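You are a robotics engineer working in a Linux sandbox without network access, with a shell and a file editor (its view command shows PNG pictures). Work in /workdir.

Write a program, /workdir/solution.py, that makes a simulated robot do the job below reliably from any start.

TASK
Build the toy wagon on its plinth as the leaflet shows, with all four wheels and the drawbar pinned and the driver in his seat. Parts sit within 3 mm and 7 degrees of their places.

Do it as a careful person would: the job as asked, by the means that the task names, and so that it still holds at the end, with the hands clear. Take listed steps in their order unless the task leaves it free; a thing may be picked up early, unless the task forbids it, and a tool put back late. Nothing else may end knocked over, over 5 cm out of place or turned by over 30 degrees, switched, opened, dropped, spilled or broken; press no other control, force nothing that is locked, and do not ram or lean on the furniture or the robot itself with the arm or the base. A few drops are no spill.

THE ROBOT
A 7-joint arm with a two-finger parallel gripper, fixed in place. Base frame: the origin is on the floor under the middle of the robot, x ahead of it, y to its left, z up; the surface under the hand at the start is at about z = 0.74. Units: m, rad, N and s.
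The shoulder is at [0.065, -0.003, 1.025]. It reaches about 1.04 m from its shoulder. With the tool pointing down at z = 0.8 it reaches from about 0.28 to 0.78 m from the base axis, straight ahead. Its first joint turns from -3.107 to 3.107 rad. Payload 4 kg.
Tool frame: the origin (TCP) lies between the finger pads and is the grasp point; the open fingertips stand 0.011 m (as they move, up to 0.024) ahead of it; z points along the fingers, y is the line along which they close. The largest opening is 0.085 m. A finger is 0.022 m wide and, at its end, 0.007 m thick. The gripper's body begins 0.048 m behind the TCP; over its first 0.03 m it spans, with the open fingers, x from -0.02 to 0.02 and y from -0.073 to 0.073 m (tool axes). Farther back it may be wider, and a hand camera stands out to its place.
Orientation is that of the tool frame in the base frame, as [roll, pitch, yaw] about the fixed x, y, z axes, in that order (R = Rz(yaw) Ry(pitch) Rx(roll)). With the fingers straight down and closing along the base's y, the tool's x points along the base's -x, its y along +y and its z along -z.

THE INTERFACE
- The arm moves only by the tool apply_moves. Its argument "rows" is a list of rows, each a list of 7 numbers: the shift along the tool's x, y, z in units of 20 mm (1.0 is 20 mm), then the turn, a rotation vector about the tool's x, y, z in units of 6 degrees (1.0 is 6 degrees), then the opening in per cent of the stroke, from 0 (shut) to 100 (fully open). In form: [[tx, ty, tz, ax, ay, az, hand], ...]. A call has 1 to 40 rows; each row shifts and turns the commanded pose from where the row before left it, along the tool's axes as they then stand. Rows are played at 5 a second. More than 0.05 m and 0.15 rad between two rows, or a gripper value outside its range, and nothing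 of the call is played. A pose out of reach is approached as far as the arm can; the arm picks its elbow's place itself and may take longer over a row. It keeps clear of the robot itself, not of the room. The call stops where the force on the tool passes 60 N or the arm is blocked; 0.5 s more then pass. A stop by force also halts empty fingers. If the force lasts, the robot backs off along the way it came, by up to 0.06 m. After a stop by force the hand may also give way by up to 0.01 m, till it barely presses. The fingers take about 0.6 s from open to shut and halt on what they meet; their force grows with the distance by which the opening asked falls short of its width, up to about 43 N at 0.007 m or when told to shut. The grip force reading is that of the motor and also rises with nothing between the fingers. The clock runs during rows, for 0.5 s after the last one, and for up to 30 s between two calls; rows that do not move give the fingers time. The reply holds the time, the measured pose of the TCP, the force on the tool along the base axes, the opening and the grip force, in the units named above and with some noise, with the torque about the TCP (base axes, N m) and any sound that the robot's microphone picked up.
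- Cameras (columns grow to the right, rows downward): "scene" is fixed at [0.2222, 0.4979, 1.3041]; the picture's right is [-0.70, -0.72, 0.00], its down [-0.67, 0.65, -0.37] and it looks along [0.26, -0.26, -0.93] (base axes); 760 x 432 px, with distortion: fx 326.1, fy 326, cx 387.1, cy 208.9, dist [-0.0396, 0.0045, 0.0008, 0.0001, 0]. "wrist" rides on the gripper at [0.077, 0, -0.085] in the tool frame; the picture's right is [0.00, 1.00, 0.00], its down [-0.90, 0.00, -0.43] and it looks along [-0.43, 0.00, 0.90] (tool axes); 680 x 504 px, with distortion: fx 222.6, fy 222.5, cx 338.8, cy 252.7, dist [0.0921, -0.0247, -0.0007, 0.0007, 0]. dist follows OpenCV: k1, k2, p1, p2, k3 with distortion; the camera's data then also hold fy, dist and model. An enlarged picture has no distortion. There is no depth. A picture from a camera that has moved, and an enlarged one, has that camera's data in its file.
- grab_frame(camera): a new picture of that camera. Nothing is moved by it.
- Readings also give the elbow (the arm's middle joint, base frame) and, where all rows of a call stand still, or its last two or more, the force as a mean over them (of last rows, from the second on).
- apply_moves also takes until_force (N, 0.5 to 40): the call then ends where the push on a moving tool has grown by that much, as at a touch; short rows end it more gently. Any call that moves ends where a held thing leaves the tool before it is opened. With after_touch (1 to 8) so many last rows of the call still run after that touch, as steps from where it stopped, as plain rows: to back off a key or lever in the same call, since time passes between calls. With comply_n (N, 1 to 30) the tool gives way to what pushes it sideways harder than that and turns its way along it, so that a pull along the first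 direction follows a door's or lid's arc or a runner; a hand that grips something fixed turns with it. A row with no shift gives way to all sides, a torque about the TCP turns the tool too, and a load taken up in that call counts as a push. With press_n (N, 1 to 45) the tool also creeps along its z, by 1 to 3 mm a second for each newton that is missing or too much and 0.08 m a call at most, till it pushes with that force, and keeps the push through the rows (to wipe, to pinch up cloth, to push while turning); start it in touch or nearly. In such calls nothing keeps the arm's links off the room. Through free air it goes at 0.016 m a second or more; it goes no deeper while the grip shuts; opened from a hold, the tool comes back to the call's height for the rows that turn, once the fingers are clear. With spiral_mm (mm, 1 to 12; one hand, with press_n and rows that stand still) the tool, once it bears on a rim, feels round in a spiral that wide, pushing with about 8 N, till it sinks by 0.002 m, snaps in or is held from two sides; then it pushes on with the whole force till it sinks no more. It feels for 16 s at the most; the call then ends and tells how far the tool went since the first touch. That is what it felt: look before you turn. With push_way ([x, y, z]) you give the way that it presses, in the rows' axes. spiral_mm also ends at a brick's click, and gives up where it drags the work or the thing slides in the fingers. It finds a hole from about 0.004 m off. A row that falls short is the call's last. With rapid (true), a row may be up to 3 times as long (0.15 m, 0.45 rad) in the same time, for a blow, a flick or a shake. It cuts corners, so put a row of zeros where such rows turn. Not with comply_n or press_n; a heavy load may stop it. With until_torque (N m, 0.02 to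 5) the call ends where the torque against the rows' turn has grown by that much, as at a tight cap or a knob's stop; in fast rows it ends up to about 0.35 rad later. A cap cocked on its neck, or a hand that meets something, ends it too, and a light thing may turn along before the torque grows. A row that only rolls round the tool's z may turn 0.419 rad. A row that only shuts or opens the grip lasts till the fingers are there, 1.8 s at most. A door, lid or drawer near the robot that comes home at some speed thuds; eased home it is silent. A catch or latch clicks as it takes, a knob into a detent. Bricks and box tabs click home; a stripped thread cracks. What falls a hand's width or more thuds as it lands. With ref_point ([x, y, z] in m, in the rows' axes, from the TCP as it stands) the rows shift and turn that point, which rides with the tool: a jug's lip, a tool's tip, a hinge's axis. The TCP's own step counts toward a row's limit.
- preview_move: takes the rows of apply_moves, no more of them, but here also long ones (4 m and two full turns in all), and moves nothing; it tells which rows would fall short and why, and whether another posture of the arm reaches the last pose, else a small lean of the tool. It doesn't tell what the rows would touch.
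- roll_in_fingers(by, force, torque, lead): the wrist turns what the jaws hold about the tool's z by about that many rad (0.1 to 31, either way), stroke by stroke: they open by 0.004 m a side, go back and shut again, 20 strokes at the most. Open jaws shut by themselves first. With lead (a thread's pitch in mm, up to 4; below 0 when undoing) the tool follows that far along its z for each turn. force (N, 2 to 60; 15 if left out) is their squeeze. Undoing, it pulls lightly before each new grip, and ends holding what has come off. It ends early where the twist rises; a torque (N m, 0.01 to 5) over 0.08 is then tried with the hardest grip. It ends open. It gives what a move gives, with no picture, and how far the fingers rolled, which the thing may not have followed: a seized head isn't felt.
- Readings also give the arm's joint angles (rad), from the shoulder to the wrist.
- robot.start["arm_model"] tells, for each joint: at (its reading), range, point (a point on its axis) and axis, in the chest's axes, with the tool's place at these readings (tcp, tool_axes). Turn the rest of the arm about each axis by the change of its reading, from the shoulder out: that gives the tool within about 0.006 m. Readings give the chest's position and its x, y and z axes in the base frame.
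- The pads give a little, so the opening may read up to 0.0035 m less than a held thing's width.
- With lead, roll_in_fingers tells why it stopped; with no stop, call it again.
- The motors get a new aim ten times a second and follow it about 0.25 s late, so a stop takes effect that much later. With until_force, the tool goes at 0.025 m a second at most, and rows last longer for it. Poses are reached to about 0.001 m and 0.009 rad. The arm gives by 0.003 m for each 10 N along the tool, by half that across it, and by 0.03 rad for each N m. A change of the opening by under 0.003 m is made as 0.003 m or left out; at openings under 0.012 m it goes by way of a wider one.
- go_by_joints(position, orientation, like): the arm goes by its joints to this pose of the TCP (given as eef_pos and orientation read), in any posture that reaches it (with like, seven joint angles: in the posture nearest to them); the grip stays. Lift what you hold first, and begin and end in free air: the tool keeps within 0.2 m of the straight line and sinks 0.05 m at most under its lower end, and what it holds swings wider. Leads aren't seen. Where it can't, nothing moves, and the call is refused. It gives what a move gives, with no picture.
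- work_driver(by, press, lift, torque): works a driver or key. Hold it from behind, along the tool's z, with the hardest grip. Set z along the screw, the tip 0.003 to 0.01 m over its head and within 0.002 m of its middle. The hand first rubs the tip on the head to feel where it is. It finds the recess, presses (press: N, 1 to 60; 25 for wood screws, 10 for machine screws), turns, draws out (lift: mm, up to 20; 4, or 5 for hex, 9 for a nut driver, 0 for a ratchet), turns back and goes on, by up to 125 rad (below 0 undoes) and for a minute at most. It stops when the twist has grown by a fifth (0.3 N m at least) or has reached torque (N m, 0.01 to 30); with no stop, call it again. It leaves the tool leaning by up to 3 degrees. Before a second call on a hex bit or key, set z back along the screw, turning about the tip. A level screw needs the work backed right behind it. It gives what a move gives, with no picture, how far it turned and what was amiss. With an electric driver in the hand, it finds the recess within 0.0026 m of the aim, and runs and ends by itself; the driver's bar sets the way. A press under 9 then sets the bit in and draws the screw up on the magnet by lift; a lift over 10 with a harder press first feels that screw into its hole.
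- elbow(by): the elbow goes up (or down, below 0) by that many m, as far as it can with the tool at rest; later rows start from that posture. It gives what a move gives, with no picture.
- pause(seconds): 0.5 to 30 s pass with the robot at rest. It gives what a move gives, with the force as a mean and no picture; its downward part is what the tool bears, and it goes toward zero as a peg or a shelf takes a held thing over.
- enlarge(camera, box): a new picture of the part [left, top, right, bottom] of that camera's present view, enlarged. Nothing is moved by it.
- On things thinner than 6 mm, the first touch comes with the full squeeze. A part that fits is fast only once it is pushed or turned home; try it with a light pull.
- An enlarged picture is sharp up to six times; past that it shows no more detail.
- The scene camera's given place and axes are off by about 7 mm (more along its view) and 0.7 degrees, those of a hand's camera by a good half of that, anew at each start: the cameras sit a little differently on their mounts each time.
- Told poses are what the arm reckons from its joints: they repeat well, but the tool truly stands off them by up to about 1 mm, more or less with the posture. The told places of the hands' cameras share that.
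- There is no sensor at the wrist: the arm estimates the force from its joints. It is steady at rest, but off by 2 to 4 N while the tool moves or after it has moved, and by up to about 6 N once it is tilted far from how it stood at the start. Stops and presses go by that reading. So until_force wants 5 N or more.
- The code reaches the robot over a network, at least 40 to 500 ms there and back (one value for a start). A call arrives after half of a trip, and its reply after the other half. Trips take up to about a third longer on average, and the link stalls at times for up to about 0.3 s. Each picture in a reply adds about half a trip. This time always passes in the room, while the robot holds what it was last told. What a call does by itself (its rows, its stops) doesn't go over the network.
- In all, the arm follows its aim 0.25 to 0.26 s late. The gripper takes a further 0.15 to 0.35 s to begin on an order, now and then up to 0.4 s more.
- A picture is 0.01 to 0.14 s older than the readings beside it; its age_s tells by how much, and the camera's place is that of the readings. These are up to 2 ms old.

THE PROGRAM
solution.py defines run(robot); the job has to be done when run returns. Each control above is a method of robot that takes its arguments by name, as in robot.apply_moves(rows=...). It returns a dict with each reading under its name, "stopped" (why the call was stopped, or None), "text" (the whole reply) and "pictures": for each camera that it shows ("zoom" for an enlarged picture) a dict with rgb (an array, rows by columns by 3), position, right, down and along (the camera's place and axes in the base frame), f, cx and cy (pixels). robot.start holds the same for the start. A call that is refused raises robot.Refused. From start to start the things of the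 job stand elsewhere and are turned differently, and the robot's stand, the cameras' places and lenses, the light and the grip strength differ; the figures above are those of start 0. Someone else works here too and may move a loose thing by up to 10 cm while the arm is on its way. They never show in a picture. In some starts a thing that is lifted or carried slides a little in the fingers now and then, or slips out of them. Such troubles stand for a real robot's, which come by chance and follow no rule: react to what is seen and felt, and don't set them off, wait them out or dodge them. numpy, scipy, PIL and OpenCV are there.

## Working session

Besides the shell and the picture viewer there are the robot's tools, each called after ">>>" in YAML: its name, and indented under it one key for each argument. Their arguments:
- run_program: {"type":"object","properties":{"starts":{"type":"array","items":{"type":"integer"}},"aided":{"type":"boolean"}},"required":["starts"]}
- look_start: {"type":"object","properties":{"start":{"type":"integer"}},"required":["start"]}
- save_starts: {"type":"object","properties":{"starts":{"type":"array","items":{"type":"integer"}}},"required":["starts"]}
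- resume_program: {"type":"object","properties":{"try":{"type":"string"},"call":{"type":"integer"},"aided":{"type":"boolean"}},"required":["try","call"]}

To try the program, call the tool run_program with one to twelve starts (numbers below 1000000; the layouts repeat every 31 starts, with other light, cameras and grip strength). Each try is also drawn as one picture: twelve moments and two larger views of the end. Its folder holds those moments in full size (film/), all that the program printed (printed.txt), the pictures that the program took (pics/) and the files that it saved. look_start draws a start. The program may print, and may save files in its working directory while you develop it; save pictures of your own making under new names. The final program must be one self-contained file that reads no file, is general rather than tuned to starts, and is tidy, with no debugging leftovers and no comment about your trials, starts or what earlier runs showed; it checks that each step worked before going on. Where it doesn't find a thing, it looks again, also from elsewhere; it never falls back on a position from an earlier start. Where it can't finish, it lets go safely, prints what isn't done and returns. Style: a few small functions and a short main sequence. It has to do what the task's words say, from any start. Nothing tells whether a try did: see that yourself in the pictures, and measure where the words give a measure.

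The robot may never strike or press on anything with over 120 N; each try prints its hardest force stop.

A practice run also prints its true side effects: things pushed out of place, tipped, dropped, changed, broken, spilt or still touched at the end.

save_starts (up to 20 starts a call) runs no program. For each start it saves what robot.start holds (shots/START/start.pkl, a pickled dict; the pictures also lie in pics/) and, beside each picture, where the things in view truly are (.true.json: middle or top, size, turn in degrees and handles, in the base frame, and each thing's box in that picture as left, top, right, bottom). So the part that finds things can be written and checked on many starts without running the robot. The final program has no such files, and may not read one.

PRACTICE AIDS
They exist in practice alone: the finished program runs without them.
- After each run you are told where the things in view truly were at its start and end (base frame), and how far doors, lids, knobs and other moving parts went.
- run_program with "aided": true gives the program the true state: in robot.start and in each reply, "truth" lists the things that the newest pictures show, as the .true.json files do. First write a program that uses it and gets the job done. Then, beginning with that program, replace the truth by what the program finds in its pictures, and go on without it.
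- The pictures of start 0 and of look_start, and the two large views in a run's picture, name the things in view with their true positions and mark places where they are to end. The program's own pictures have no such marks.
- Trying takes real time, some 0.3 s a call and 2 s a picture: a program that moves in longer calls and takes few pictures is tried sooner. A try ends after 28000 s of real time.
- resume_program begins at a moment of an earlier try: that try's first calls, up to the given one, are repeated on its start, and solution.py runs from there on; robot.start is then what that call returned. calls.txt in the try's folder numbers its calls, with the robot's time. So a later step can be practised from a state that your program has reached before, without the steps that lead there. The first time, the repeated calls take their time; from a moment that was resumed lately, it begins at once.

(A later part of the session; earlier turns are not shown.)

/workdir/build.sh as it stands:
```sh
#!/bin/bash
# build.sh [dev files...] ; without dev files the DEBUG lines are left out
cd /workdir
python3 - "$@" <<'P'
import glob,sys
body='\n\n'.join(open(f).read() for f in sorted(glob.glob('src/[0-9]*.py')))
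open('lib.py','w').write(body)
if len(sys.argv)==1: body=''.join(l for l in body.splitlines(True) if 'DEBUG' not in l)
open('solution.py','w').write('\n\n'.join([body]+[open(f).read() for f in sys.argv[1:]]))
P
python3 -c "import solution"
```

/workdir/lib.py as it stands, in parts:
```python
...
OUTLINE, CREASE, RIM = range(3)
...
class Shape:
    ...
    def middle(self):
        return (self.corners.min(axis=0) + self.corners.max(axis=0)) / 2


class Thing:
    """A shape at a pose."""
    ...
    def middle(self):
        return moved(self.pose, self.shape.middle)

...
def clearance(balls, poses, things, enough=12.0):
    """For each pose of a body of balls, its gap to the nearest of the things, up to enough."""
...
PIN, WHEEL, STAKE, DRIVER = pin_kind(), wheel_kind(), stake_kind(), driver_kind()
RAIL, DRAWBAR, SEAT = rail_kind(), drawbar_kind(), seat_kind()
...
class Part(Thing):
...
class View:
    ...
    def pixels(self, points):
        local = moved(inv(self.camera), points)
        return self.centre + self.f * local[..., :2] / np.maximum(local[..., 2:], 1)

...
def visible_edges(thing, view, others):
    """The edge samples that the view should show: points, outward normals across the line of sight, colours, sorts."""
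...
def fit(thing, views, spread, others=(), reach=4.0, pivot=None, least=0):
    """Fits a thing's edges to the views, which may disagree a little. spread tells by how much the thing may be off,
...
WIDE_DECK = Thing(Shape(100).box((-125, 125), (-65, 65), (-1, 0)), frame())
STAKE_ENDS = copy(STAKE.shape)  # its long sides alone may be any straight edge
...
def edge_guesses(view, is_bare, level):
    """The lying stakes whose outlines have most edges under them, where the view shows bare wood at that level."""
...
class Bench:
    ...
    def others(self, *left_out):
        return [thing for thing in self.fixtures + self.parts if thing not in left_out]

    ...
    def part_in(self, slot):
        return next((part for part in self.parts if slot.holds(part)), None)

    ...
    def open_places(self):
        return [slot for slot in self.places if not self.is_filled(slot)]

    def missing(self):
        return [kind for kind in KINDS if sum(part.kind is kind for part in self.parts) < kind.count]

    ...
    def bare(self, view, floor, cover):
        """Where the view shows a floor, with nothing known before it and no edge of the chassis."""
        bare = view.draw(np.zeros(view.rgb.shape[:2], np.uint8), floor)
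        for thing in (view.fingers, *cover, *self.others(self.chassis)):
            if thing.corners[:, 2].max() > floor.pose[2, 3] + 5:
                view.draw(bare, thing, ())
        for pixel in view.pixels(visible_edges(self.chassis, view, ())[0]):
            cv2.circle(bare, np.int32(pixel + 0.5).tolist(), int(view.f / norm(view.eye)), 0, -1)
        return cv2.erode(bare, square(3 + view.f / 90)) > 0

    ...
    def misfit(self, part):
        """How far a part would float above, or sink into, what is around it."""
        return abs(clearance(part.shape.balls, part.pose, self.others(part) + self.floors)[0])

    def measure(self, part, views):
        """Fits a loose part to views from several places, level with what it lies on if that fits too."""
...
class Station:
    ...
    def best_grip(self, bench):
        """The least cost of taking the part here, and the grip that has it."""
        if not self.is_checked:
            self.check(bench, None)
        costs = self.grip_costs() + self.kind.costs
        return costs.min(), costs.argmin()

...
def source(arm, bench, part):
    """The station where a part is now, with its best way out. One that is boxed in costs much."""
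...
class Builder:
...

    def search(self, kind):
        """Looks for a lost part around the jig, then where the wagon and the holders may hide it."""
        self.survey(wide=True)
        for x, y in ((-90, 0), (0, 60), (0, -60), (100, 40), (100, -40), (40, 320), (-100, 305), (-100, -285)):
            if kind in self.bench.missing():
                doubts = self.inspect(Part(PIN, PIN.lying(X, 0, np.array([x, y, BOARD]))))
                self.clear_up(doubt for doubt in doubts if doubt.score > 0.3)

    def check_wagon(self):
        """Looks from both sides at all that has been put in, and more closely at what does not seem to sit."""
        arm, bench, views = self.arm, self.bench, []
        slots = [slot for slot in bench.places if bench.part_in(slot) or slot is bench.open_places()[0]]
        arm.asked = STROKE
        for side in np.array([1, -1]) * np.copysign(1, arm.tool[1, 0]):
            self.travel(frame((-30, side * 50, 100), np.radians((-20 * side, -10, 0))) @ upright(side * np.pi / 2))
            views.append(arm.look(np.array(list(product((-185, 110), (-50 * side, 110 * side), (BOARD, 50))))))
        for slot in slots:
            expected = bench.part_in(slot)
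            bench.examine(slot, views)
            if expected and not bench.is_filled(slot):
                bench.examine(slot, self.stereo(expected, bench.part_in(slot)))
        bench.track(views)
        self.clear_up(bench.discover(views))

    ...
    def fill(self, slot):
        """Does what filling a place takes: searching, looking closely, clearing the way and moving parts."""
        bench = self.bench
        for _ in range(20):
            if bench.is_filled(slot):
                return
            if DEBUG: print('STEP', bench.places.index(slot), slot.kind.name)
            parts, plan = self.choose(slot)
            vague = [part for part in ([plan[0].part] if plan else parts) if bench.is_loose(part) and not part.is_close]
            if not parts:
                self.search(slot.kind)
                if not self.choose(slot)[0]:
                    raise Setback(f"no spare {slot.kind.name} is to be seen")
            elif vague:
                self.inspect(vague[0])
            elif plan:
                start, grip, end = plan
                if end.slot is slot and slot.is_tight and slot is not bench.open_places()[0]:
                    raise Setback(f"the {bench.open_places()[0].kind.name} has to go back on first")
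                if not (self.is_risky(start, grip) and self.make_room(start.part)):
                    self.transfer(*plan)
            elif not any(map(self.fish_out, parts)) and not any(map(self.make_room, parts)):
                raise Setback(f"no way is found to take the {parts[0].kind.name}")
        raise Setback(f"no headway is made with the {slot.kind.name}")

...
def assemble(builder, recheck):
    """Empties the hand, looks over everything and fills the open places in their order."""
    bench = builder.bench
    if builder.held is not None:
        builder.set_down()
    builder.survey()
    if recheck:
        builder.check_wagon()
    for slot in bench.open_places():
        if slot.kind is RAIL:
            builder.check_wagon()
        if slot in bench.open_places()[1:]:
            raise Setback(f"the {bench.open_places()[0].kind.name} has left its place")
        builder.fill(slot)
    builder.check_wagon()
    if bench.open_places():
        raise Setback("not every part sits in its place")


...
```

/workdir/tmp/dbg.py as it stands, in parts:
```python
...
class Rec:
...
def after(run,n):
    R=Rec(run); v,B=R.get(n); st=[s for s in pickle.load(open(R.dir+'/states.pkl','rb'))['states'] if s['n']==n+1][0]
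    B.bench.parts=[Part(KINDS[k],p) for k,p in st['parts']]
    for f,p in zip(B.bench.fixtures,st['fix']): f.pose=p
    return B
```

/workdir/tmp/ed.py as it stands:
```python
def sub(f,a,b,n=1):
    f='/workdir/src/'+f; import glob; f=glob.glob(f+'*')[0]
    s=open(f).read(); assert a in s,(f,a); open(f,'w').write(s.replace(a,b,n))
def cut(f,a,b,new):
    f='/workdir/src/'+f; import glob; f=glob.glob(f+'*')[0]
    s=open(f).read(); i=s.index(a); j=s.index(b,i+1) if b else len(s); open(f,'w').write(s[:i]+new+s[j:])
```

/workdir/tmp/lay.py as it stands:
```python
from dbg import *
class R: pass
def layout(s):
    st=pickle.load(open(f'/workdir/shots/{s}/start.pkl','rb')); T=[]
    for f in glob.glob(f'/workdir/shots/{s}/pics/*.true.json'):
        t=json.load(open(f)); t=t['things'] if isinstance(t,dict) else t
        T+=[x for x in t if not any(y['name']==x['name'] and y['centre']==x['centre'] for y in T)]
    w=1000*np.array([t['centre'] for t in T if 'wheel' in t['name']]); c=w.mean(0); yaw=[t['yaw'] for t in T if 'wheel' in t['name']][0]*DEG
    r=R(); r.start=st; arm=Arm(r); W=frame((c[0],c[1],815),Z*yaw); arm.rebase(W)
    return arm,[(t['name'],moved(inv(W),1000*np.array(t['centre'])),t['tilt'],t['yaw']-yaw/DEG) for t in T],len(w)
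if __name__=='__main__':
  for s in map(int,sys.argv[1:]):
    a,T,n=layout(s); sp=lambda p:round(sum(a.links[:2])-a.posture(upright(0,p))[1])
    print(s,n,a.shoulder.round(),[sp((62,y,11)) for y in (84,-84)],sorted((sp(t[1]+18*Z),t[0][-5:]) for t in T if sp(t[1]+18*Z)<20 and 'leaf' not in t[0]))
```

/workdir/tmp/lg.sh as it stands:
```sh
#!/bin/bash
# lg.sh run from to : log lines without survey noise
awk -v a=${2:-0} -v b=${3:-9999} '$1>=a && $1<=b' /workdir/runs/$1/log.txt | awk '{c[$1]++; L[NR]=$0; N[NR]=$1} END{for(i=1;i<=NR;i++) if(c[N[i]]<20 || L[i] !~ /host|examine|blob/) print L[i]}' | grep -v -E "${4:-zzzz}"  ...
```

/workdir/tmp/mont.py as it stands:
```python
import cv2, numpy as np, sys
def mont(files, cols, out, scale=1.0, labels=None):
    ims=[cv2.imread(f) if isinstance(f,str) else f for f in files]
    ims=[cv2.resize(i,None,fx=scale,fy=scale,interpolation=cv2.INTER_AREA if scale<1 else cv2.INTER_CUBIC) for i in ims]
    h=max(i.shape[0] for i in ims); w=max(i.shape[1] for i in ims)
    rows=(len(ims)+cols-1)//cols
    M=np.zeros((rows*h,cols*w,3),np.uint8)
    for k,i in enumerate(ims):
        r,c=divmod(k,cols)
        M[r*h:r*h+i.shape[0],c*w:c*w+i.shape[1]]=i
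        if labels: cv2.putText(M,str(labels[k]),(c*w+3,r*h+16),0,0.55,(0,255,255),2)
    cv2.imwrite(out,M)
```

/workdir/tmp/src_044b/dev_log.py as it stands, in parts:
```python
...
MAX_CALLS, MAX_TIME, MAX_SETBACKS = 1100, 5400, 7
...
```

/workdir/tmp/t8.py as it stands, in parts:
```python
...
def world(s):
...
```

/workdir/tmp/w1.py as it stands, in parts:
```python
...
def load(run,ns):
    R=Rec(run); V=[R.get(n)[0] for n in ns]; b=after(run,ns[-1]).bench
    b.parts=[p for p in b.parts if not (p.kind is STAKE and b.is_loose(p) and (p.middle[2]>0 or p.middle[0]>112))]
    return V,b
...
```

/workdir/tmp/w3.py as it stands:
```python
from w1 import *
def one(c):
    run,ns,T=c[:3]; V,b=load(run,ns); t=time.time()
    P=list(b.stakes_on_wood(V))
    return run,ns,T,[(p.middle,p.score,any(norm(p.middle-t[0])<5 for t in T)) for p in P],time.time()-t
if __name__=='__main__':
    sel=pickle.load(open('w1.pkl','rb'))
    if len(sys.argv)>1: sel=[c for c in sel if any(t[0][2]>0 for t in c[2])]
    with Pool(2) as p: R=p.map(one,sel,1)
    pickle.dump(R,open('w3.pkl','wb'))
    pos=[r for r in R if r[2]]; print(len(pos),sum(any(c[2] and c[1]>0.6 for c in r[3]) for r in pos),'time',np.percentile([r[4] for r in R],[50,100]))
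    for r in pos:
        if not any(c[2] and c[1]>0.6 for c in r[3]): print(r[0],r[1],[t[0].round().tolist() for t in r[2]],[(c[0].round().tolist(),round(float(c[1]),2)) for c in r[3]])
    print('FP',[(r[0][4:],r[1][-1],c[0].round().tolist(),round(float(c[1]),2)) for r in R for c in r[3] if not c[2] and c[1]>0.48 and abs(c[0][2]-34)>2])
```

```bash
cd /workdir/tmp && export OMP_NUM_THREADS=1 && cat > w4.py <<'E'
from w1 import *
for run,ns,T in (('044_start6205',[1008,1010],(-7,-2,7)),('044_start6202',[666,668,670,673],(68,-29,7))):
    V,b=load(run,ns)
    for v in V:
        for pose in edge_guesses(v,b.bare(v,WIDE_DECK,[]),0):
            p=Part(STAKE,pose); m=p.middle.round(); w=b.measure(p,V); e=fit(Thing(STAKE_ENDS,p.pose),V,[0.1]*6,b.others(),reach=1)[1]
            if w>0.3: print(m,p.middle.round(),p.pose[:3,2].round(2),round(w,2),round(e,2),round(b.misfit(p),1))
    print()
E
python3 w4.py
```

```text
[ -9. -21.   7.] [ -8. -21.   7.] [ 0.31 -0.95  0.  ] 0.35 0.23 0.1
[ -9. -22.   7.] [ -8. -18.   5.] [ 0.15 -0.98  0.16] 0.35 0.26 5.9
[ -8. -22.   7.] [ -7. -23.   7.] [ 0.43 -0.9   0.  ] 0.34 0.27 0.1
[ -9. -24.   7.] [ -9. -24.   7.] [-0.16 -0.99 -0.  ] 0.35 0.23 0.1
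[-10.  15.   7.] [-10.  16.   2.] [ 0.26 -0.96  0.12] 0.38 0.3 7.3
[-9. 15.  7.] [-8. 14.  4.] [ 0.06 -0.99  0.12] 0.44 0.29 5.0
[ -9. -20.   7.] [ -9. -19.   7.] [-0.1  -0.99 -0.  ] 0.36 0.29 0.1
[-10. -20.   7.] [-10. -22.   7.] [-0.18 -0.98  0.  ] 0.3 0.22 0.2

[ 80. -21.   7.] [ 77. -24.  10.] [-0.96 -0.24  0.14] 0.37 0.3 0.8
[ 70. -24.   7.] [ 67. -27.  12.] [-0.91 -0.34  0.22] 0.48 0.64 0.5
[ 40. -42.   7.] [ 44. -43.   7.] [-0.92 -0.37  0.14] 0.38 0.29 2.6
[ 81. -24.   7.] [ 78. -24.  11.] [-0.97 -0.23  0.02] 0.35 0.23 2.7
[ 48. -29.   7.] [ 47. -31.   7.] [-0.84 -0.54 -0.  ] 0.37 0.38 0.1
[ 49. -29.   7.] [ 51. -28.   7.] [-0.81 -0.58 -0.  ] 0.34 0.31 0.1
[ 75. -24.   7.] [ 75. -26.   7.] [-0.64 -0.75  0.17] 0.3 0.29 3.8
[ 54. -36.   7.] [ 56. -37.  -0.] [ 1.   -0.09  0.01] 0.36 0.33 7.7
```

```bash
cd /workdir/tmp && export OMP_NUM_THREADS=1 && cat > w5.py <<'E'
from w1 import *
ims=[]
for run,ns in (('044_start6205',[1008,1010]),('044_start6202',[666,668,670,673])):
    V,b=load(run,ns)
    for v in (V if len(V)==2 else V[1:3]):
        m=b.bare(v,WIDE_DECK,[]); ims.append(np.uint8(np.clip(v.rgb[...,::-1]*(0.45+0.65*m[...,None]),0,255)))
mont(ims,2,'/workdir/tmp/a.png',0.8)
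E
python3 w5.py
```

```text
(no output)
```

View /workdir/tmp/a.png

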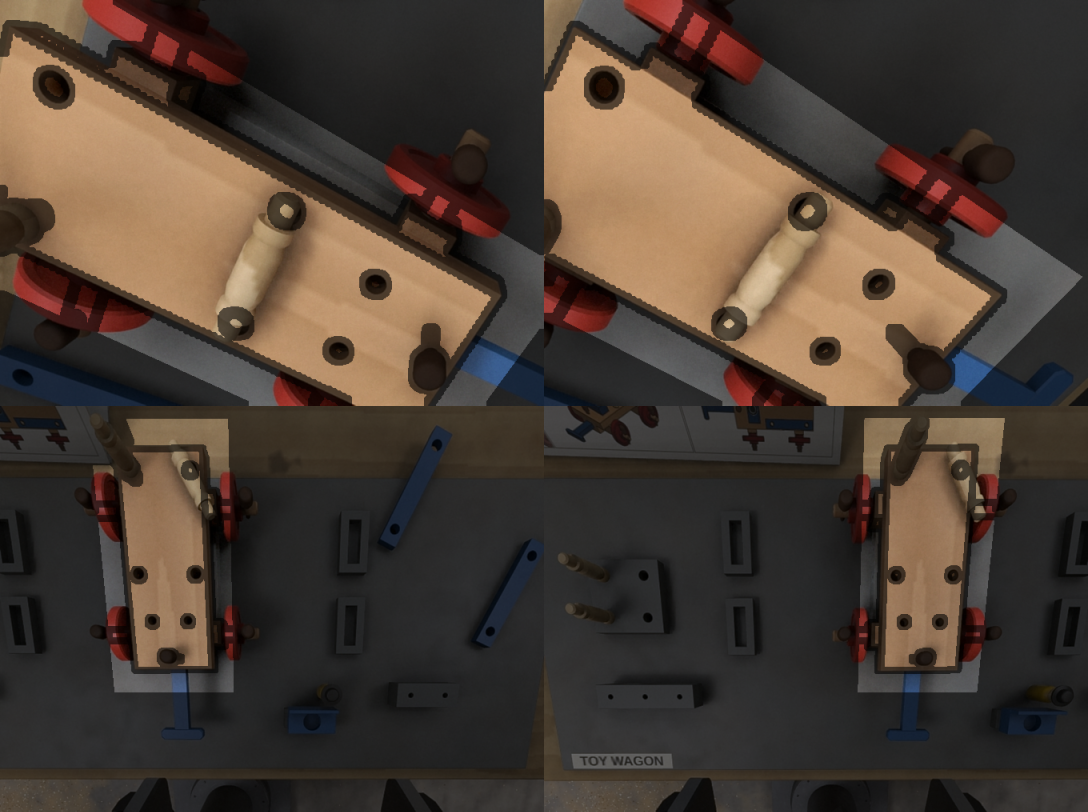

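```bash
cd /workdir/tmp && export OMP_NUM_THREADS=1 && python3 - <<'E'
from ed import *
sub('50','''        for pixel in view.pixels(visible_edges(self.chassis, view, ())[0]):
''','''        points, _, _, sorts = visible_edges(self.chassis, view, ())
        for pixel in view.pixels(points[sorts != RIM]):
''')
sub('70','''        slots = [slot for slot in bench.places if bench.part_in(slot) or slot is bench.open_places()[0]]
''','''        slots = bench.places[:max((k + 2 for k, slot in enumerate(bench.places) if bench.part_in(slot)), default=1)]
''')
sub('70','''        builder.check_wagon()
    for slot in bench.open_places():''','''        builder.check_wagon()
    if bench.missing():
        builder.search()
    for slot in bench.open_places():''')
sub('70','''    def search(self, kind):
        """Looks for a lost part around the jig, then where the wagon and the holders may hide it."""''','''    def search(self):
        """Looks for lost parts around the jig, then where the wagon and the holders may hide them."""''')
sub('70','if kind in self.bench.missing():\n                doubts','if self.bench.missing():\n                doubts')
sub('70','self.search(slot.kind)','self.search()')
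E
cd .. && ./build.sh && cd tmp && time timeout 570 python3 w3.py deck
```

```text
28 21 time [ 7.06 23.64]
035_start8 [631, 633, 635, 637] [[-14.0, 14.0, 7.0]] [([-13.0, 15.0, 7.0], 0.58), ([99.0, 452.0, -68.0], 0.36)]
035_start8 [668, 670, 672, 674] [[-14.0, 14.0, 7.0]] [([-12.0, 14.0, 7.0], 0.51), ([96.0, 446.0, -60.0], 0.36)]
041_start10 [535, 537, 539, 541] [[-39.0, 27.0, 8.0], [65.0, -30.0, 7.0]] [([-49.0, 29.0, 7.0], 0.52), ([125.0, -79.0, -68.0], 0.32)]
041_start10 [544, 546] [[-39.0, 27.0, 8.0]] [([-42.0, 23.0, 7.0], 0.31)]
044_start6205 [1271, 1273] [[29.0, -39.0, 8.0]] [([16.0, -23.0, 8.0], 0.48)]
044_start6208 [716, 718] [[73.0, 29.0, 8.0]] [([70.0, 29.0, 7.0], 0.47), ([118.0, -128.0, -63.0], 0.34)]
044_start6208 [779, 781, 783, 785] [[67.0, 28.0, 8.0]] [([69.0, 28.0, 7.0], 0.6), ([116.0, -137.0, -56.0], 0.32)]
FP [('start10', 541, [-49.0, 29.0, 7.0], 0.52)]
real	2m51.425s
user	5m15.122s
sys	0m7.862s
```

```bash
cd /workdir/tmp && export OMP_NUM_THREADS=1 && python3 - <<'E'
import glob,pickle,re
out=[]
for d in sorted(glob.glob('/workdir/runs/04[134]_*')+glob.glob('/workdir/runs/03[16]_*')):
    try:
        n=int(next(l for l in open(d+'/log.txt') if 'STEP 0' in l).split()[0]); S=pickle.load(open(d+'/states.pkl','rb'))['states']
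    except Exception: continue
    st=[s for s in S if s['n']==n+1][0]; out.append((d.split('/')[-1][:3]+':'+d.split('start')[-1],len(st['parts'])))
print(out)
E
cat t8.py | head -40
```

```text
[('031:11', 18), ('031:13', 18), ('031:14', 18), ('031:15', 17), ('031:16', 18), ('031:17', 18), ('031:2', 18), ('031:23', 18), ('031:24', 18), ('031:3', 18), ('031:7', 18), ('031:8', 18), ('036:0', 18), ('036:10', 18), ('036:16', 18), ('036:18', 18), ('036:20', 18), ('036:21', 18), ('036:22', 18), ('036:25', 18), ('036:26', 18), ('036:28', 18), ('036:29', 18), ('036:5', 18), ('041:0', 18), ('041:10', 18), ('041:18', 18), ('041:2', 18), ('041:20', 18), ('041:21', 18), ('041:26', 18), ('041:28', 18), ('041:29', 18), ('041:5', 18), ('041:8', 18), ('044:3104', 18), ('044:6202', 18), ('044:6205', 18), ('044:6208', 18), ('044:6213', 18), ('044:6216', 18), ('044:6217', 18), ('044:6219', 18), ('044:6223', 18), ('044:6230', 18)]
import sys,os; sys.path.insert(0,'/workdir/tmp')
from lay import *
def world(s):
    arm,T,_=layout(s); B=Builder(arm); b=B.bench
    b.parts=[Part(h.kind,h.pose) for h in b.holders if h.kind in (WHEEL,STAKE)]
    for n,c,tilt,yaw in T:
        k=next((k for k in (PIN,RAIL,DRAWBAR,SEAT,DRIVER) if k.name in n),None)
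        if not k: continue
        p=frame(turn=Z*yaw*DEG)@frame(turn=X*tilt*DEG) if k in(PIN,DRIVER) else frame(turn=Z*(yaw+90)*DEG)
        part=Part(k,shifted(p,c-moved(p,k.shape.middle))); r=b.rested(part)
        if r is not None: part.pose=r
        b.parts.append(part)
    return B
def dry(B,verbose=False):
    b=B.bench; n=0; notes=[]
    for slot in b.places:
      for k in range(8):
        if b.is_filled(slot): break
        parts,tr=B.choose(slot)
        if not parts: notes.append('(missing %s)'%slot.kind.name); b.parts.append(Part(slot.kind,slot.pose)); break
        if tr is None:
            t=time.time(); sh=next(((p,x) for p in parts if b.is_loose(p) and (x:=next(shoves(B.arm,b,p),None))),None)
            if sh:
                p,(st,sf,pr)=sh; sf=sf/2 if pr else sf-5*unit(sf); notes.append('SHOVE %s %s by %s z %s %.0fs'%(p.kind.name,p.middle[:2].round(),sf[:2].round(),st[:3,2].round(1),time.time()-t)); p.pose=shifted(p.pose,sf); continue
            notes.append('NO PLAN %s for %d %s'%(parts[0].kind.name,b.places.index(slot),[(p.middle.round().tolist(),p.pose[:3,2].round(1).tolist()) for p in parts])); b.parts.remove(parts[0]); continue
        a,g,e=tr; n+=1; c=a.costs[:,g].min(),e.costs[:,g].min()
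        if verbose or max(c)>13: notes.append('%s%s g%d %s %.0f>%s %.0f'%('ASIDE ' if a.kind is not slot.kind else '',a.kind.name,g,a.part.middle[:2].round().astype(int),c[0],e.pose[:2,3].round().astype(int),c[1]))
        a.part.pose=e.slot.pose if e.slot else e.pose
    return n,notes
if __name__=='__main__':
  lib.DEBUG=False
  for s in map(int,sys.argv[1:]):
    t=time.time(); n,notes=dry(world(s)); print(s,n,'%.0fs'%(time.time()-t),'; '.join(notes),flush=True)
```

```bash
cd /workdir/tmp && export OMP_NUM_THREADS=1 && (timeout 560 python3 t8.py $(seq 0 2 30) > t8a.txt 2>&1 & timeout 560 python3 t8.py $(seq 1 2 29) > t8b.txt 2>&1; wait); cat t8a.txt t8b.txt | cut -c1-200; awk 'length>120' ../solution.py
```

```text
0 24 13s linchpin g15 [ 56 386] 15>[-130  265] 4; (missing linchpin); (missing driver)
2 22 10s (missing seat); (missing driver)
4 24 12s (missing linchpin); (missing driver)
6 27 19s (missing seat); (missing driver)
8 24 11s (missing linchpin); (missing driver)
10 24 11s drawbar g15 [-140  -47] 13>[-88   0] 1; (missing seat); (missing driver)
12 24 11s (missing linchpin); (missing driver)
14 25 11s (missing seat); (missing driver)
Traceback (most recent call last):
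  File "/workdir/tmp/t8.py", line 33, in <module>
    t=time.time(); n,notes=dry(world(s)); print(s,n,'%.0fs'%(time.time()-t),'; '.join(notes),flush=True)
                           ~~~^^^^^^^^^^
  File "/workdir/tmp/t8.py", line 24, in dry
    p,(st,sf,pr)=sh; sf=sf/2 if pr else sf-5*unit(sf); notes.append('SHOVE %s %s by %s z %s %.0fs'%(p.kind.name,p.middle[:2].round(),sf[:2].round(),st[:3,2].round(1),time.time()-t)); p.pose=shifted(p.
                                ^^
ValueError: The truth value of an array with more than one element is ambiguous. Use a.any() or a.all()
1 22 10s (missing linchpin); (missing linchpin)
3 24 11s (missing seat); (missing driver)
5 24 10s (missing seat); (missing driver)
7 20 12s (missing linchpin); (missing linchpin); (missing linchpin)
9 24 10s (missing seat); (missing driver)
11 24 11s (missing linchpin); (missing driver)
13 24 11s (missing linchpin); (missing driver)
15 21 11s (missing linchpin); (missing linchpin)
17 23 10s (missing linchpin); (missing driver)
19 25 12s (missing seat); (missing driver)
21 22 9s (missing seat); (missing driver)
23 25 11s (missing seat); (missing driver)
25 23 10s (missing seat); (missing driver)
27 26 12s (missing linchpin); side rail g21 [ -41 -360] 15>[ 37 -28] 1; (missing driver)
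29 24 10s (missing linchpin); (missing driver)
```

```bash
cd /workdir/tmp && export OMP_NUM_THREADS=1 && sed -i 's/sf=sf\/2 if pr else/sf=sf\/2 if pr.any() else/' t8.py && (timeout 560 python3 t8.py 16 18 20 22 > t8a.txt 2>&1 & timeout 560 python3 t8.py 24 26 28 30 > t8b.txt 2>&1; wait); cat t8a.txt t8b.txt | cut -c1-250; grep -v '^ *[0-9]*  ' ../runs/036_start16/log.txt | grep -v STEP | head
```

```text
16 22 13s (missing linchpin); (missing linchpin); SHOVE side rail [  45. -410.] by [-63.  63.] z [ 0.5 -0.3 -0.8] 1s
18 20 9s (missing linchpin); (missing driver)
20 22 11s (missing linchpin); (missing linchpin)
22 24 11s (missing seat); (missing driver)
24 27 13s (missing seat); (missing driver)
26 25 11s (missing seat); (missing driver)
28 19 9s (missing linchpin); (missing linchpin)
30 24 11s SHOVE side rail [ -60. -234.] by [-18.   5.] z [ 0. -0. -1.] 1s; (missing seat); (missing driver)
 146 DROP seat
 147 Setback: the seat has slipped out of the fingers
 288 DROP linchpin
 289 Setback: the linchpin has slipped out of the fingers
 546 DROP linchpin
 547 Setback: the linchpin has slipped out of the fingers
 740 Setback: the stake has left its place
 764 DROP stake
 765 Setback: the stake has slipped out of the fingers
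 810 Shove side rail [  33. -410.  -58.] [-67.  67.   0.] [ 0.41 -0.41 -0.82]
```

```bash
cd /workdir/tmp && export OMP_NUM_THREADS=1 && cat > q8.py <<'E'
from t8 import *
lib.DEBUG=False
B=world(30); b=B.bench
for p in b.parts:
    if p.kind is RAIL:
        s=source(B.arm,b,p); c,g=s.best_grip(b); print(p.middle.round(),p.pose[:3,0].round(2),round(c,1),g,RAIL.widths[g],RAIL.costs[g])
b.parts=[p for p in b.parts if p.kind is RAIL]+[Part(s.kind,s.pose) for s in b.places[:14]]
for p in b.parts[:2]:
    s=source(B.arm,b,p); c,g=s.best_grip(b); print(p.middle.round(),round(c,1),g,RAIL.widths[g],RAIL.costs[g],s.out,[round(float(clearance(p.shape.balls,p.pose,[f],50)[0]),1) for f in b.fixtures])
E
python3 q8.py; grep -h -E "Shove|Setback" ../runs/026_start30/log.txt ../runs/044_start6230/log.txt | head -20
```

```text
[ 82. -99. -58.] [ 0.59 -0.81  0.  ] 1.9 23 20.0 1.5
[ -60. -234.  -58.] [-1.   -0.03  0.  ] inf 0 20.0 0.0
[ 82. -99. -58.] 1.9 23 20.0 1.5 [-25.98 -15.     2.  ] [12.8, 50.0, 0.6, 50.0, 50.0, 45.7, 50.0, 50.0, 50.0, 50.0, 50.0]
[ -60. -234.  -58.] inf 0 20.0 0.0 [0. 0. 2.] [50.0, 50.0, 50.0, 11.4, 50.0, 13.1, 50.0, 50.0, 50.0, 3.3, 50.0]
 117 Setback: the fingers have missed the linchpin
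 459 Setback: things have moved at the linchpin
  33 Setback: MADE wheel
 229 Setback: MADE linchpin
 373 Setback: MADE linchpin
 666 Setback: MADE stake
 713 Setback: MADE stake
 804 Setback: MADE side rail
 859 Setback: MADE side rail
 972 Setback: MADE seat
```

```bash
cd /workdir/tmp && export OMP_NUM_THREADS=1 && cat > q9.py <<'E'
from dbg import *
lib.DEBUG=False
R=Rec('044_start6230'); n=[k for k in R.S if k<790][-1]; B=after('044_start6230',n); b=B.bench
for p in b.parts:
    if p.kind is RAIL:
        s=source(B.arm,b,p); c,g=s.best_grip(b); print(p.middle.round(),p.pose[:3,0].round(2),round(c,1),g,RAIL.widths[g],RAIL.costs[g],[round(float(clearance(p.shape.balls,p.pose,[f],50)[0]),1) for f in b.fixtures])
E
python3 q9.py; grep -h -E "route|STEP 1[45]" ../runs/026_start30/log.txt | grep -A1 -E "STEP 1[45]"; ls ../runs/026_start30
```

```text
[ -68. -235.  -58.] [-1.   -0.03 -0.  ] 3.4 28 20.0 1.5 [50.0, 50.0, 50.0, 12.0, 50.0, 20.5, 50.0, 50.0, 50.0, 3.2, 47.7]
[ -73. -392.  -57.] [-1.  0. -0.] 0.1 7 20.0 0.0 [50.0, 50.0, 50.0, 50.0, 50.0, 50.0, 50.0, 50.0, 50.0, 50.0, 50.0]
 620 STEP 14 side rail
 620   route 13.6 [([-71.0, -387.0, -58.0], 7, [37.0, 28.0, 49.0])]
 624 STEP 14 side rail
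 624   route 13.7 [([-70.0, -390.0, -58.0], 7, [37.0, 28.0, 49.0])]
 641 STEP 15 side rail
 641   route 21.8 [([-68.0, -232.0, -58.0], 32, [37.0, -28.0, 49.0])]
 645 STEP 15 side rail
 645   route 19.1 [([-67.0, -233.0, -58.0], 28, [37.0, -28.0, 49.0])]
calls.txt
film
film.png
log.txt
pics
printed.txt
solution.py
states.pkl
```

```bash
cd /workdir && for a in 6216:1494 6223:662 6219:959 6208:777 6202:664; do r=${a%:*}; n=${a#*:}; grep -E "^ *$n .*Setback" runs/044_start$r/log.txt; sed -n ${n}p runs/044_start$r/calls.txt; done; grep Setback runs/044_start6208/log.txt | head -8 | tail -3
cat > src/dev_x.py <<'E'
CHOICES = [('044_start6216', 1494), ('044_start6223', 662), ('044_start6219', 959), ('044_start6208', 777), ('044_start6202', 664)]
MAX_CALLS=450; MAX_TIME=3000; MAX_SETBACKS=4
_run2 = run
def run(robot):
    def clock(c): return float(open(f'/workdir/runs/{c[0]}/calls.txt').readlines()[c[1] - 1].split()[1])
    globals()['RESUME'] = min(CHOICES, key=lambda c: abs(clock(c) - robot.start['clock']))
    _run2(robot)
E
./build.sh src/dev_log.py src/dev_x.py
```

```text
1494 Setback: MADE stake
1494 3260.5 s apply_moves
 662 Setback: MADE stake
662 1435.8 s apply_moves
 959 Setback: MADE stake
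959 2424.1 s apply_moves
777 1865.6 s elbow
 664 Setback: MADE stake
664 1475.1 s apply_moves
 936 Setback: no spare stake is to be seen
1014 Setback: no spare stake is to be seen
1089 Setback: no spare stake is to be seen
```

```bash
cd /workdir && grep Setback runs/044_start6208/log.txt | head -6
```

```text
  30 Setback: the wheel has slipped out of the fingers
 419 Setback: MADE linchpin
 556 Setback: the seat has slipped out of the fingers
 702 Setback: MADE stake
 820 Setback: the fingers have missed the stake
 936 Setback: no spare stake is to be seen
```

```bash
cd /workdir && sed -i "s/6208', 777/6208', 702/" src/dev_x.py && sed -n 702p runs/044_start6208/calls.txt && ./build.sh src/dev_log.py src/dev_x.py
```

```text
702 1673.8 s apply_moves
```

>>> resume_program:
  try: "044_start6223"
  call: 662
  aided: true

```text
start 6223: the program ran to its end; ended at 1858 s after 214 calls; force stops 0; side effects: none; picture: runs/045_start6223/film.png
truly, at the start (base frame, m): wooden linchpin middle [0.001, 0.419, 0.759], turned -142.0 degrees; wooden linchpin middle [0.139, 0.415, 0.759], turned -10.0 degrees; wooden linchpin middle [-0.006, 0.644, 0.757], turned -139.0 degrees; wooden linchpin middle [0.564, 0.086, 0.759], turned -88.0 degrees; wooden linchpin middle [0.461, 0.067, 0.759], turned -97.0 degrees; wagon wheel middle [0.174, 0.509, 0.783], turned 50.0 degrees; wagon wheel middle [0.231, 0.578, 0.783], turned 50.0 degrees; wagon wheel middle [0.474, 0.26, 0.783], turned 50.0 degrees; wagon wheel middle [0.532, 0.33, 0.783], turned 50.0 degrees; turned stake middle [0.065, 0.613, 0.789], turned -40.0 degrees; turned stake middle [0.094, 0.648, 0.789], turned -40.0 degrees; turned stake middle [0.1, 0.584, 0.789], turned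 -40.0 degrees; turned stake middle [0.129, 0.619, 0.789], turned -40.0 degrees; side rail middle [0.651, 0.151, 0.757], turned -16.0 degrees; side rail middle [0.632, 0.341, 0.757], turned -26.0 degrees; drawbar middle [0.187, 0.366, 0.757], turned -24.0 degrees
truly, at the end (base frame, m): wooden linchpin middle [0.301, 0.356, 0.812], turned 69.0 degrees; wooden linchpin middle [0.336, 0.521, 0.79], turned 40.0 degrees; wooden linchpin middle [0.456, 0.423, 0.79], turned 104.0 degrees; wooden linchpin middle [0.378, 0.327, 0.79], turned 85.0 degrees; wagon wheel middle [0.271, 0.414, 0.787], turned 51.0 degrees; wagon wheel middle [0.349, 0.511, 0.787], turned 51.0 degrees; wagon wheel middle [0.364, 0.338, 0.787], turned 51.0 degrees; wagon wheel middle [0.444, 0.433, 0.787], turned -130.0 degrees; turned stake middle [0.33, 0.436, 0.837], turned -70.0 degrees; turned stake middle [0.431, 0.47, 0.837], turned -72.0 degrees; turned stake middle [0.374, 0.401, 0.837], turned 62.0 degrees; turned stake middle [0.387, 0.505, 0.837], turned -71.0 degrees; side rail middle [0.403, 0.436, 0.864], turned -39.0 degrees; side rail middle [0.359, 0.471, 0.864], turned -39.0 degrees; drawbar middle [0.277, 0.325, 0.792], turned -39.0 degrees; wagon seat middle [0.324, 0.384, 0.826], turned -39.0 degrees
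836:Setback: the driver has slipped out of the fingers | 214 calls 375s cpu 74s
```

```bash
cd /workdir && tmp/lg.sh 045_start6223 660 900 'host|examine|track|blob|in hand|loose|stopped|pushed' | cut -c1-110 | head -50
```

```text
 672 STEP 11 stake
 672 route 24.8 [([48, -41, -25], 72, [-10, -246, -56])]
 672 route 40.9 [([48, -41, -25], 72, [7, -251, -56]), ([7, -251, -56], 17, [82, -28, -12])]
 677 STEP 11 stake
 677 route 23.9 [([-6, -64, -59], 72, [-10, -246, -56])]
 677 route 40 [([-6, -64, -59], 72, [7, -251, -56]), ([7, -251, -56], 17, [82, -28, -12])]
 683 shut 14.8 of 15 [0. -0.5 0.3] [-0.2 -0.4 1.1]
 690 STEP 11 stake
 690 route 11.6 [([5, 345, -60], 6, [82, -28, -12])]
 696 shut 14.8 of 15 [0.3 -0.9 -0.8] [-0.1 1.4 -0.5]
 707 STEP 12 stake
 707 route 11.1 [([-39, 344, -59], 6, [-8, 28, -12])]
 713 shut 14.8 of 15 [0.3 -0.4 -0.4] [1.4 -0.4 -0.9]
 724 STEP 13 stake
 724 route 16.4 [([-27, -309, -56], 17, [-8, -28, -12])]
 728 STEP 13 stake
 728 route 16 [([7, -250, -56], 17, [-8, -28, -12])]
 734 shut 14.8 of 15 [-0.3 -1.3 -0.8] [0.3 2.1 0.6]
 750 STEP 14 side rail
 750 route 11.3 [([112, -266, -58], 7, [37, 28, 49])]
 755 STEP 14 side rail
 755 route 11.3 [([112, -266, -58], 7, [37, 28, 49])]
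 761 shut 20 of 20 [0.3 -0.5 -1.3] [0.3 0.1 -0.5]
 778 STEP 15 side rail
 778 route 11.6 [([-24, -403, -58], 8, [37, -28, 49])]
 782 STEP 15 side rail
 782 route 11.6 [([-24, -401, -58], 8, [37, -28, 49])]
 788 shut 20 of 20 [-0.1 0. -0.4] [0.9 0.8 -0.6]
 801 STEP 16 seat
 801 route 10.4 [([-204, -81, -53], 9, [-52, -0, 0])]
 805 STEP 16 seat
 805 route 10.4 [([-203, -81, -53], 9, [-52, -0, 0])]
 811 shut 55.9 of 56 [-0.7 0.3 0.6] [0.1 0.1 -0.6]
 823 STEP 17 driver
 823 route 12.1 [([-80, -301, -63], 6, [-53, -1, 9])]
 827 STEP 17 driver
 827 route 12.1 [([-80, -299, -63], 6, [-53, -1, 9])]
 833 shut 23.7 of 24 [-0.1 -0.3 -0.6] [0.2 -0.4 0.2]
 836 Setback: the driver has slipped out of the fingers
 850 STEP 17 driver
 850 route 11.6 [([-74, -233, -63], 7, [-53, -0, 9])]
 855 STEP 17 driver
 855 route 11.6 [([-73, -231, -63], 7, [-53, -0, 9])]
 861 shut 23.7 of 24 [0.6 0.2 0.4] [1.2 0.3 -1.8]
```

>>> resume_program:
  try: "044_start6219"
  call: 959
  aided: true

```text
start 6219: the program ran to its end; ended at 2726 s after 130 calls; force stops 0; side effects: none; picture: runs/046_start6219/film.png
truly, at the start (base frame, m): wooden linchpin middle [0.245, 0.348, 0.759], turned 50.0 degrees; wooden linchpin middle [0.287, 0.156, 0.757], turned -112.0 degrees; wooden linchpin middle [0.087, 0.425, 0.759], turned 117.0 degrees; wooden linchpin middle [0.443, 0.052, 0.759], turned -164.0 degrees; wooden linchpin middle [0.713, -0.038, 0.759], turned 107.0 degrees; wagon wheel middle [0.287, 0.402, 0.783], turned 45.0 degrees; wagon wheel middle [0.35, 0.466, 0.783], turned 45.0 degrees; wagon wheel middle [0.563, 0.126, 0.783], turned 45.0 degrees; wagon wheel middle [0.626, 0.19, 0.783], turned 45.0 degrees; turned stake middle [0.188, 0.516, 0.789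], turned -45.0 degrees; turned stake middle [0.22, 0.548, 0.789], turned -45.0 degrees; turned stake middle [0.22, 0.484, 0.789], turned -45.0 degrees; turned stake middle [0.252, 0.516, 0.789], turned -45.0 degrees; side rail middle [0.655, 0.036, 0.757], turned 85.0 degrees; side rail middle [0.64, 0.144, 0.757], turned -44.0 degrees; drawbar middle [0.161, 0.601, 0.757], turned 127.0 degrees
truly, at the end (base frame, m): wooden linchpin middle [0.363, 0.312, 0.79], turned 80.0 degrees; wooden linchpin middle [0.45, 0.399, 0.79], turned -123.0 degrees; wooden linchpin middle [0.399, 0.238, 0.812], turned -17.0 degrees; wooden linchpin middle [0.472, 0.202, 0.79], turned -101.0 degrees; wooden linchpin middle [0.56, 0.29, 0.79], turned 146.0 degrees; wagon wheel middle [0.375, 0.299, 0.787], turned 45.0 degrees; wagon wheel middle [0.463, 0.387, 0.787], turned -135.0 degrees; wagon wheel middle [0.461, 0.214, 0.787], turned 45.0 degrees; wagon wheel middle [0.548, 0.302, 0.787], turned 45.0 degrees; turned stake middle [0.436, 0.315, 0.837], turned -45.0 degrees; turned stake middle [0.539, 0.339, 0.837], turned -45.0 degrees; turned stake middle [0.475, 0.275, 0.837], turned -84.0 degrees; turned stake middle [0.5, 0.378, 0.837], turned -90.0 degrees; side rail middle [0.468, 0.347, 0.864], turned 135.0 degrees; side rail middle [0.507, 0.308, 0.864], turned -45.0 degrees; drawbar middle [0.371, 0.211, 0.792], turned -45.0 degrees
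 | 130 calls 235s cpu 67s
```

>>> resume_program:
  try: "044_start6208"
  call: 702
  aided: true

```text
start 6208: the program ran to its end; ended at 2051 s after 178 calls; force stops 0; side effects: none; picture: runs/047_start6208/film.png
truly, at the start (base frame, m): wooden linchpin middle [0.285, 0.734, 0.759], turned 44.0 degrees; wooden linchpin middle [0.273, 0.554, 0.759], turned -80.0 degrees; wooden linchpin middle [0.639, 0.066, 0.759], turned -107.0 degrees; wooden linchpin middle [0.676, 0.092, 0.759], turned 110.0 degrees; wagon wheel middle [0.323, 0.526, 0.783], turned 42.0 degrees; wagon wheel middle [0.39, 0.586, 0.783], turned 42.0 degrees; wagon wheel middle [0.584, 0.236, 0.783], turned 42.0 degrees; wagon wheel middle [0.651, 0.296, 0.783], turned 42.0 degrees; turned stake middle [0.231, 0.645, 0.789], turned -48.0 degrees; turned stake middle [0.265, 0.675, 0.789], turned -48.0 degrees; turned stake middle [0.261, 0.612, 0.789], turned -48.0 degrees; turned stake middle [0.295, 0.642, 0.789], turned -48.0 degrees; side rail middle [0.516, 0.298, 0.757], turned 125.0 degrees; side rail middle [0.8, 0.172, 0.757], turned 63.0 degrees; drawbar middle [0.228, 0.442, 0.757], turned 64.0 degrees; wagon seat middle [0.328, 0.298, 0.773], turned -67.0 degrees
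truly, at the end (base frame, m): wooden linchpin middle [0.427, 0.356, 0.812], turned 38.0 degrees; wooden linchpin middle [0.487, 0.514, 0.79], turned -83.0 degrees; wooden linchpin middle [0.59, 0.399, 0.79], turned 54.0 degrees; wooden linchpin middle [0.394, 0.431, 0.79], turned 76.0 degrees; wagon wheel middle [0.498, 0.501, 0.787], turned 42.0 degrees; wagon wheel middle [0.486, 0.329, 0.787], turned -138.0 degrees; wagon wheel middle [0.406, 0.418, 0.787], turned -138.0 degrees; wagon wheel middle [0.579, 0.411, 0.787], turned -138.0 degrees; turned stake middle [0.468, 0.43, 0.837], turned -94.0 degrees; turned stake middle [0.505, 0.389, 0.837], turned -34.0 degrees; turned stake middle [0.572, 0.449, 0.837], turned -138.0 degrees; turned stake middle [0.535, 0.491, 0.837], turned -97.0 degrees; side rail middle [0.501, 0.461, 0.864], turned 132.0 degrees; side rail middle [0.539, 0.419, 0.864], turned 132.0 degrees; drawbar middle [0.398, 0.33, 0.792], turned -48.0 degrees; wagon seat middle [0.454, 0.38, 0.826], turned -48.0 degrees
 | 178 calls 325s cpu 71s
```

>>> resume_program:
  try: "044_start6202"
  call: 664
  aided: true

```text
start 6202: the program ran to its end; ended at 1848 s after 182 calls; force stops 0; side effects: none; picture: runs/048_start6202/film.png
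truly, at the start (base frame, m): wooden linchpin middle [0.159, 0.541, 0.759], turned -101.0 degrees; wooden linchpin middle [0.143, 0.353, 0.759], turned 153.0 degrees; wooden linchpin middle [0.576, 0.149, 0.759], turned -170.0 degrees; wooden linchpin middle [0.357, 0.305, 0.759], turned 23.0 degrees; wagon wheel middle [0.234, 0.502, 0.783], turned 50.0 degrees; wagon wheel middle [0.292, 0.57, 0.783], turned 50.0 degrees; wagon wheel middle [0.532, 0.25, 0.783], turned 50.0 degrees; wagon wheel middle [0.59, 0.319, 0.783], turned 50.0 degrees; turned stake middle [0.127, 0.607, 0.789], turned -40.0 degrees; turned stake middle [0.156, 0.641, 0.789], turned -40.0 degrees; turned stake middle [0.161, 0.578, 0.789], turned -40.0 degrees; turned stake middle [0.19, 0.612, 0.789], turned -40.0 degrees; side rail middle [0.675, 0.32, 0.757], turned -66.0 degrees; side rail middle [0.696, 0.159, 0.757], turned 116.0 degrees; drawbar middle [0.19, 0.686, 0.757], turned -126.0 degrees; wagon seat middle [0.307, 0.222, 0.773], turned -2.0 degrees
truly, at the end (base frame, m): wooden linchpin middle [0.318, 0.418, 0.79], turned -75.0 degrees; wooden linchpin middle [0.36, 0.348, 0.812], turned 135.0 degrees; wooden linchpin middle [0.436, 0.318, 0.79], turned -7.0 degrees; wooden linchpin middle [0.516, 0.413, 0.79], turned -93.0 degrees; wooden linchpin middle [0.398, 0.512, 0.79], turned 83.0 degrees; wagon wheel middle [0.331, 0.406, 0.787], turned -130.0 degrees; wagon wheel middle [0.41, 0.502, 0.787], turned -130.0 degrees; wagon wheel middle [0.423, 0.329, 0.787], turned -130.0 degrees; wagon wheel middle [0.503, 0.424, 0.787], turned -130.0 degrees; turned stake middle [0.433, 0.391, 0.837], turned -86.0 degrees; turned stake middle [0.391, 0.427, 0.837], turned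 -71.0 degrees; turned stake middle [0.491, 0.46, 0.837], turned 136.0 degrees; turned stake middle [0.448, 0.496, 0.837], turned -71.0 degrees; side rail middle [0.42, 0.462, 0.864], turned -40.0 degrees; side rail middle [0.461, 0.425, 0.864], turned 140.0 degrees; drawbar middle [0.335, 0.318, 0.792], turned -41.0 degrees
 | 182 calls 401s cpu 68s
```

>>> resume_program:
  try: "044_start6216"
  call: 1494
  aided: true

```text
start 6216: the program ran to its end; ended at 4025 s after 313 calls; force stops 0; side effects: none; picture: runs/049_start6216/film.png
truly, at the start (base frame, m): wooden linchpin middle [0.164, 0.575, 0.759], turned -82.0 degrees; wooden linchpin middle [0.173, 0.555, 0.757], turned -52.0 degrees; wooden linchpin middle [0.433, 0.594, 0.759], turned -31.0 degrees; wooden linchpin middle [0.796, 0.098, 0.759], turned 43.0 degrees; wooden linchpin middle [0.562, 0.148, 0.759], turned -180.0 degrees; wagon wheel middle [0.388, 0.493, 0.783], turned 49.0 degrees; wagon wheel middle [0.447, 0.561, 0.783], turned 49.0 degrees; wagon wheel middle [0.684, 0.239, 0.783], turned 49.0 degrees; wagon wheel middle [0.742, 0.307, 0.783], turned 49.0 degrees; turned stake middle [0.282, 0.599, 0.789], turned -41.0 degrees; turned stake middle [0.311, 0.633, 0.789], turned -41.0 degrees; turned stake middle [0.316, 0.57, 0.789], turned -41.0 degrees; turned stake middle [0.345, 0.604, 0.789], turned -41.0 degrees; side rail middle [0.904, 0.165, 0.757], turned 169.0 degrees; side rail middle [0.76, 0.196, 0.757], turned -97.0 degrees; drawbar middle [0.494, 0.26, 0.757], turned -149.0 degrees
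truly, at the end (base frame, m): wooden linchpin middle [0.552, 0.502, 0.79], turned -76.0 degrees; wooden linchpin middle [0.47, 0.409, 0.79], turned -119.0 degrees; wooden linchpin middle [0.512, 0.339, 0.812], turned -61.0 degrees; wooden linchpin middle [0.668, 0.401, 0.79], turned -14.0 degrees; wagon wheel middle [0.656, 0.412, 0.787], turned 49.0 degrees; wagon wheel middle [0.565, 0.491, 0.787], turned -131.0 degrees; wagon wheel middle [0.575, 0.318, 0.787], turned 49.0 degrees; wagon wheel middle [0.483, 0.398, 0.787], turned -131.0 degrees; turned stake middle [0.585, 0.38, 0.837], turned 31.0 degrees; turned stake middle [0.644, 0.448, 0.837], turned -53.0 degrees; turned stake middle [0.602, 0.485, 0.837], turned -9.0 degrees; turned stake middle [0.543, 0.417, 0.837], turned 125.0 degrees; side rail middle [0.614, 0.414, 0.864], turned 139.0 degrees; side rail middle [0.572, 0.451, 0.864], turned -41.0 degrees; drawbar middle [0.485, 0.309, 0.792], turned -42.0 degrees; wagon seat middle [0.535, 0.366, 0.826], turned -41.0 degrees
1509:Shove stake [ 27. -48. -31.] [-23. -13.   0.] [ 0.19 -0.32 -0.93] | 1579:Setback: the stake has left its place | 1595:Shove stake [124. 155. -68.] [-3. 54.  0.] [ 0.5  -0.29 -0.82] | 1693:Setback: the stake has left its place | 1736:Shove side rail [  39. -410.  -58.] [-66.  66.   0.] [ 0.5  -0.29 -0.82] | 313 calls 724s cpu 188s
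```

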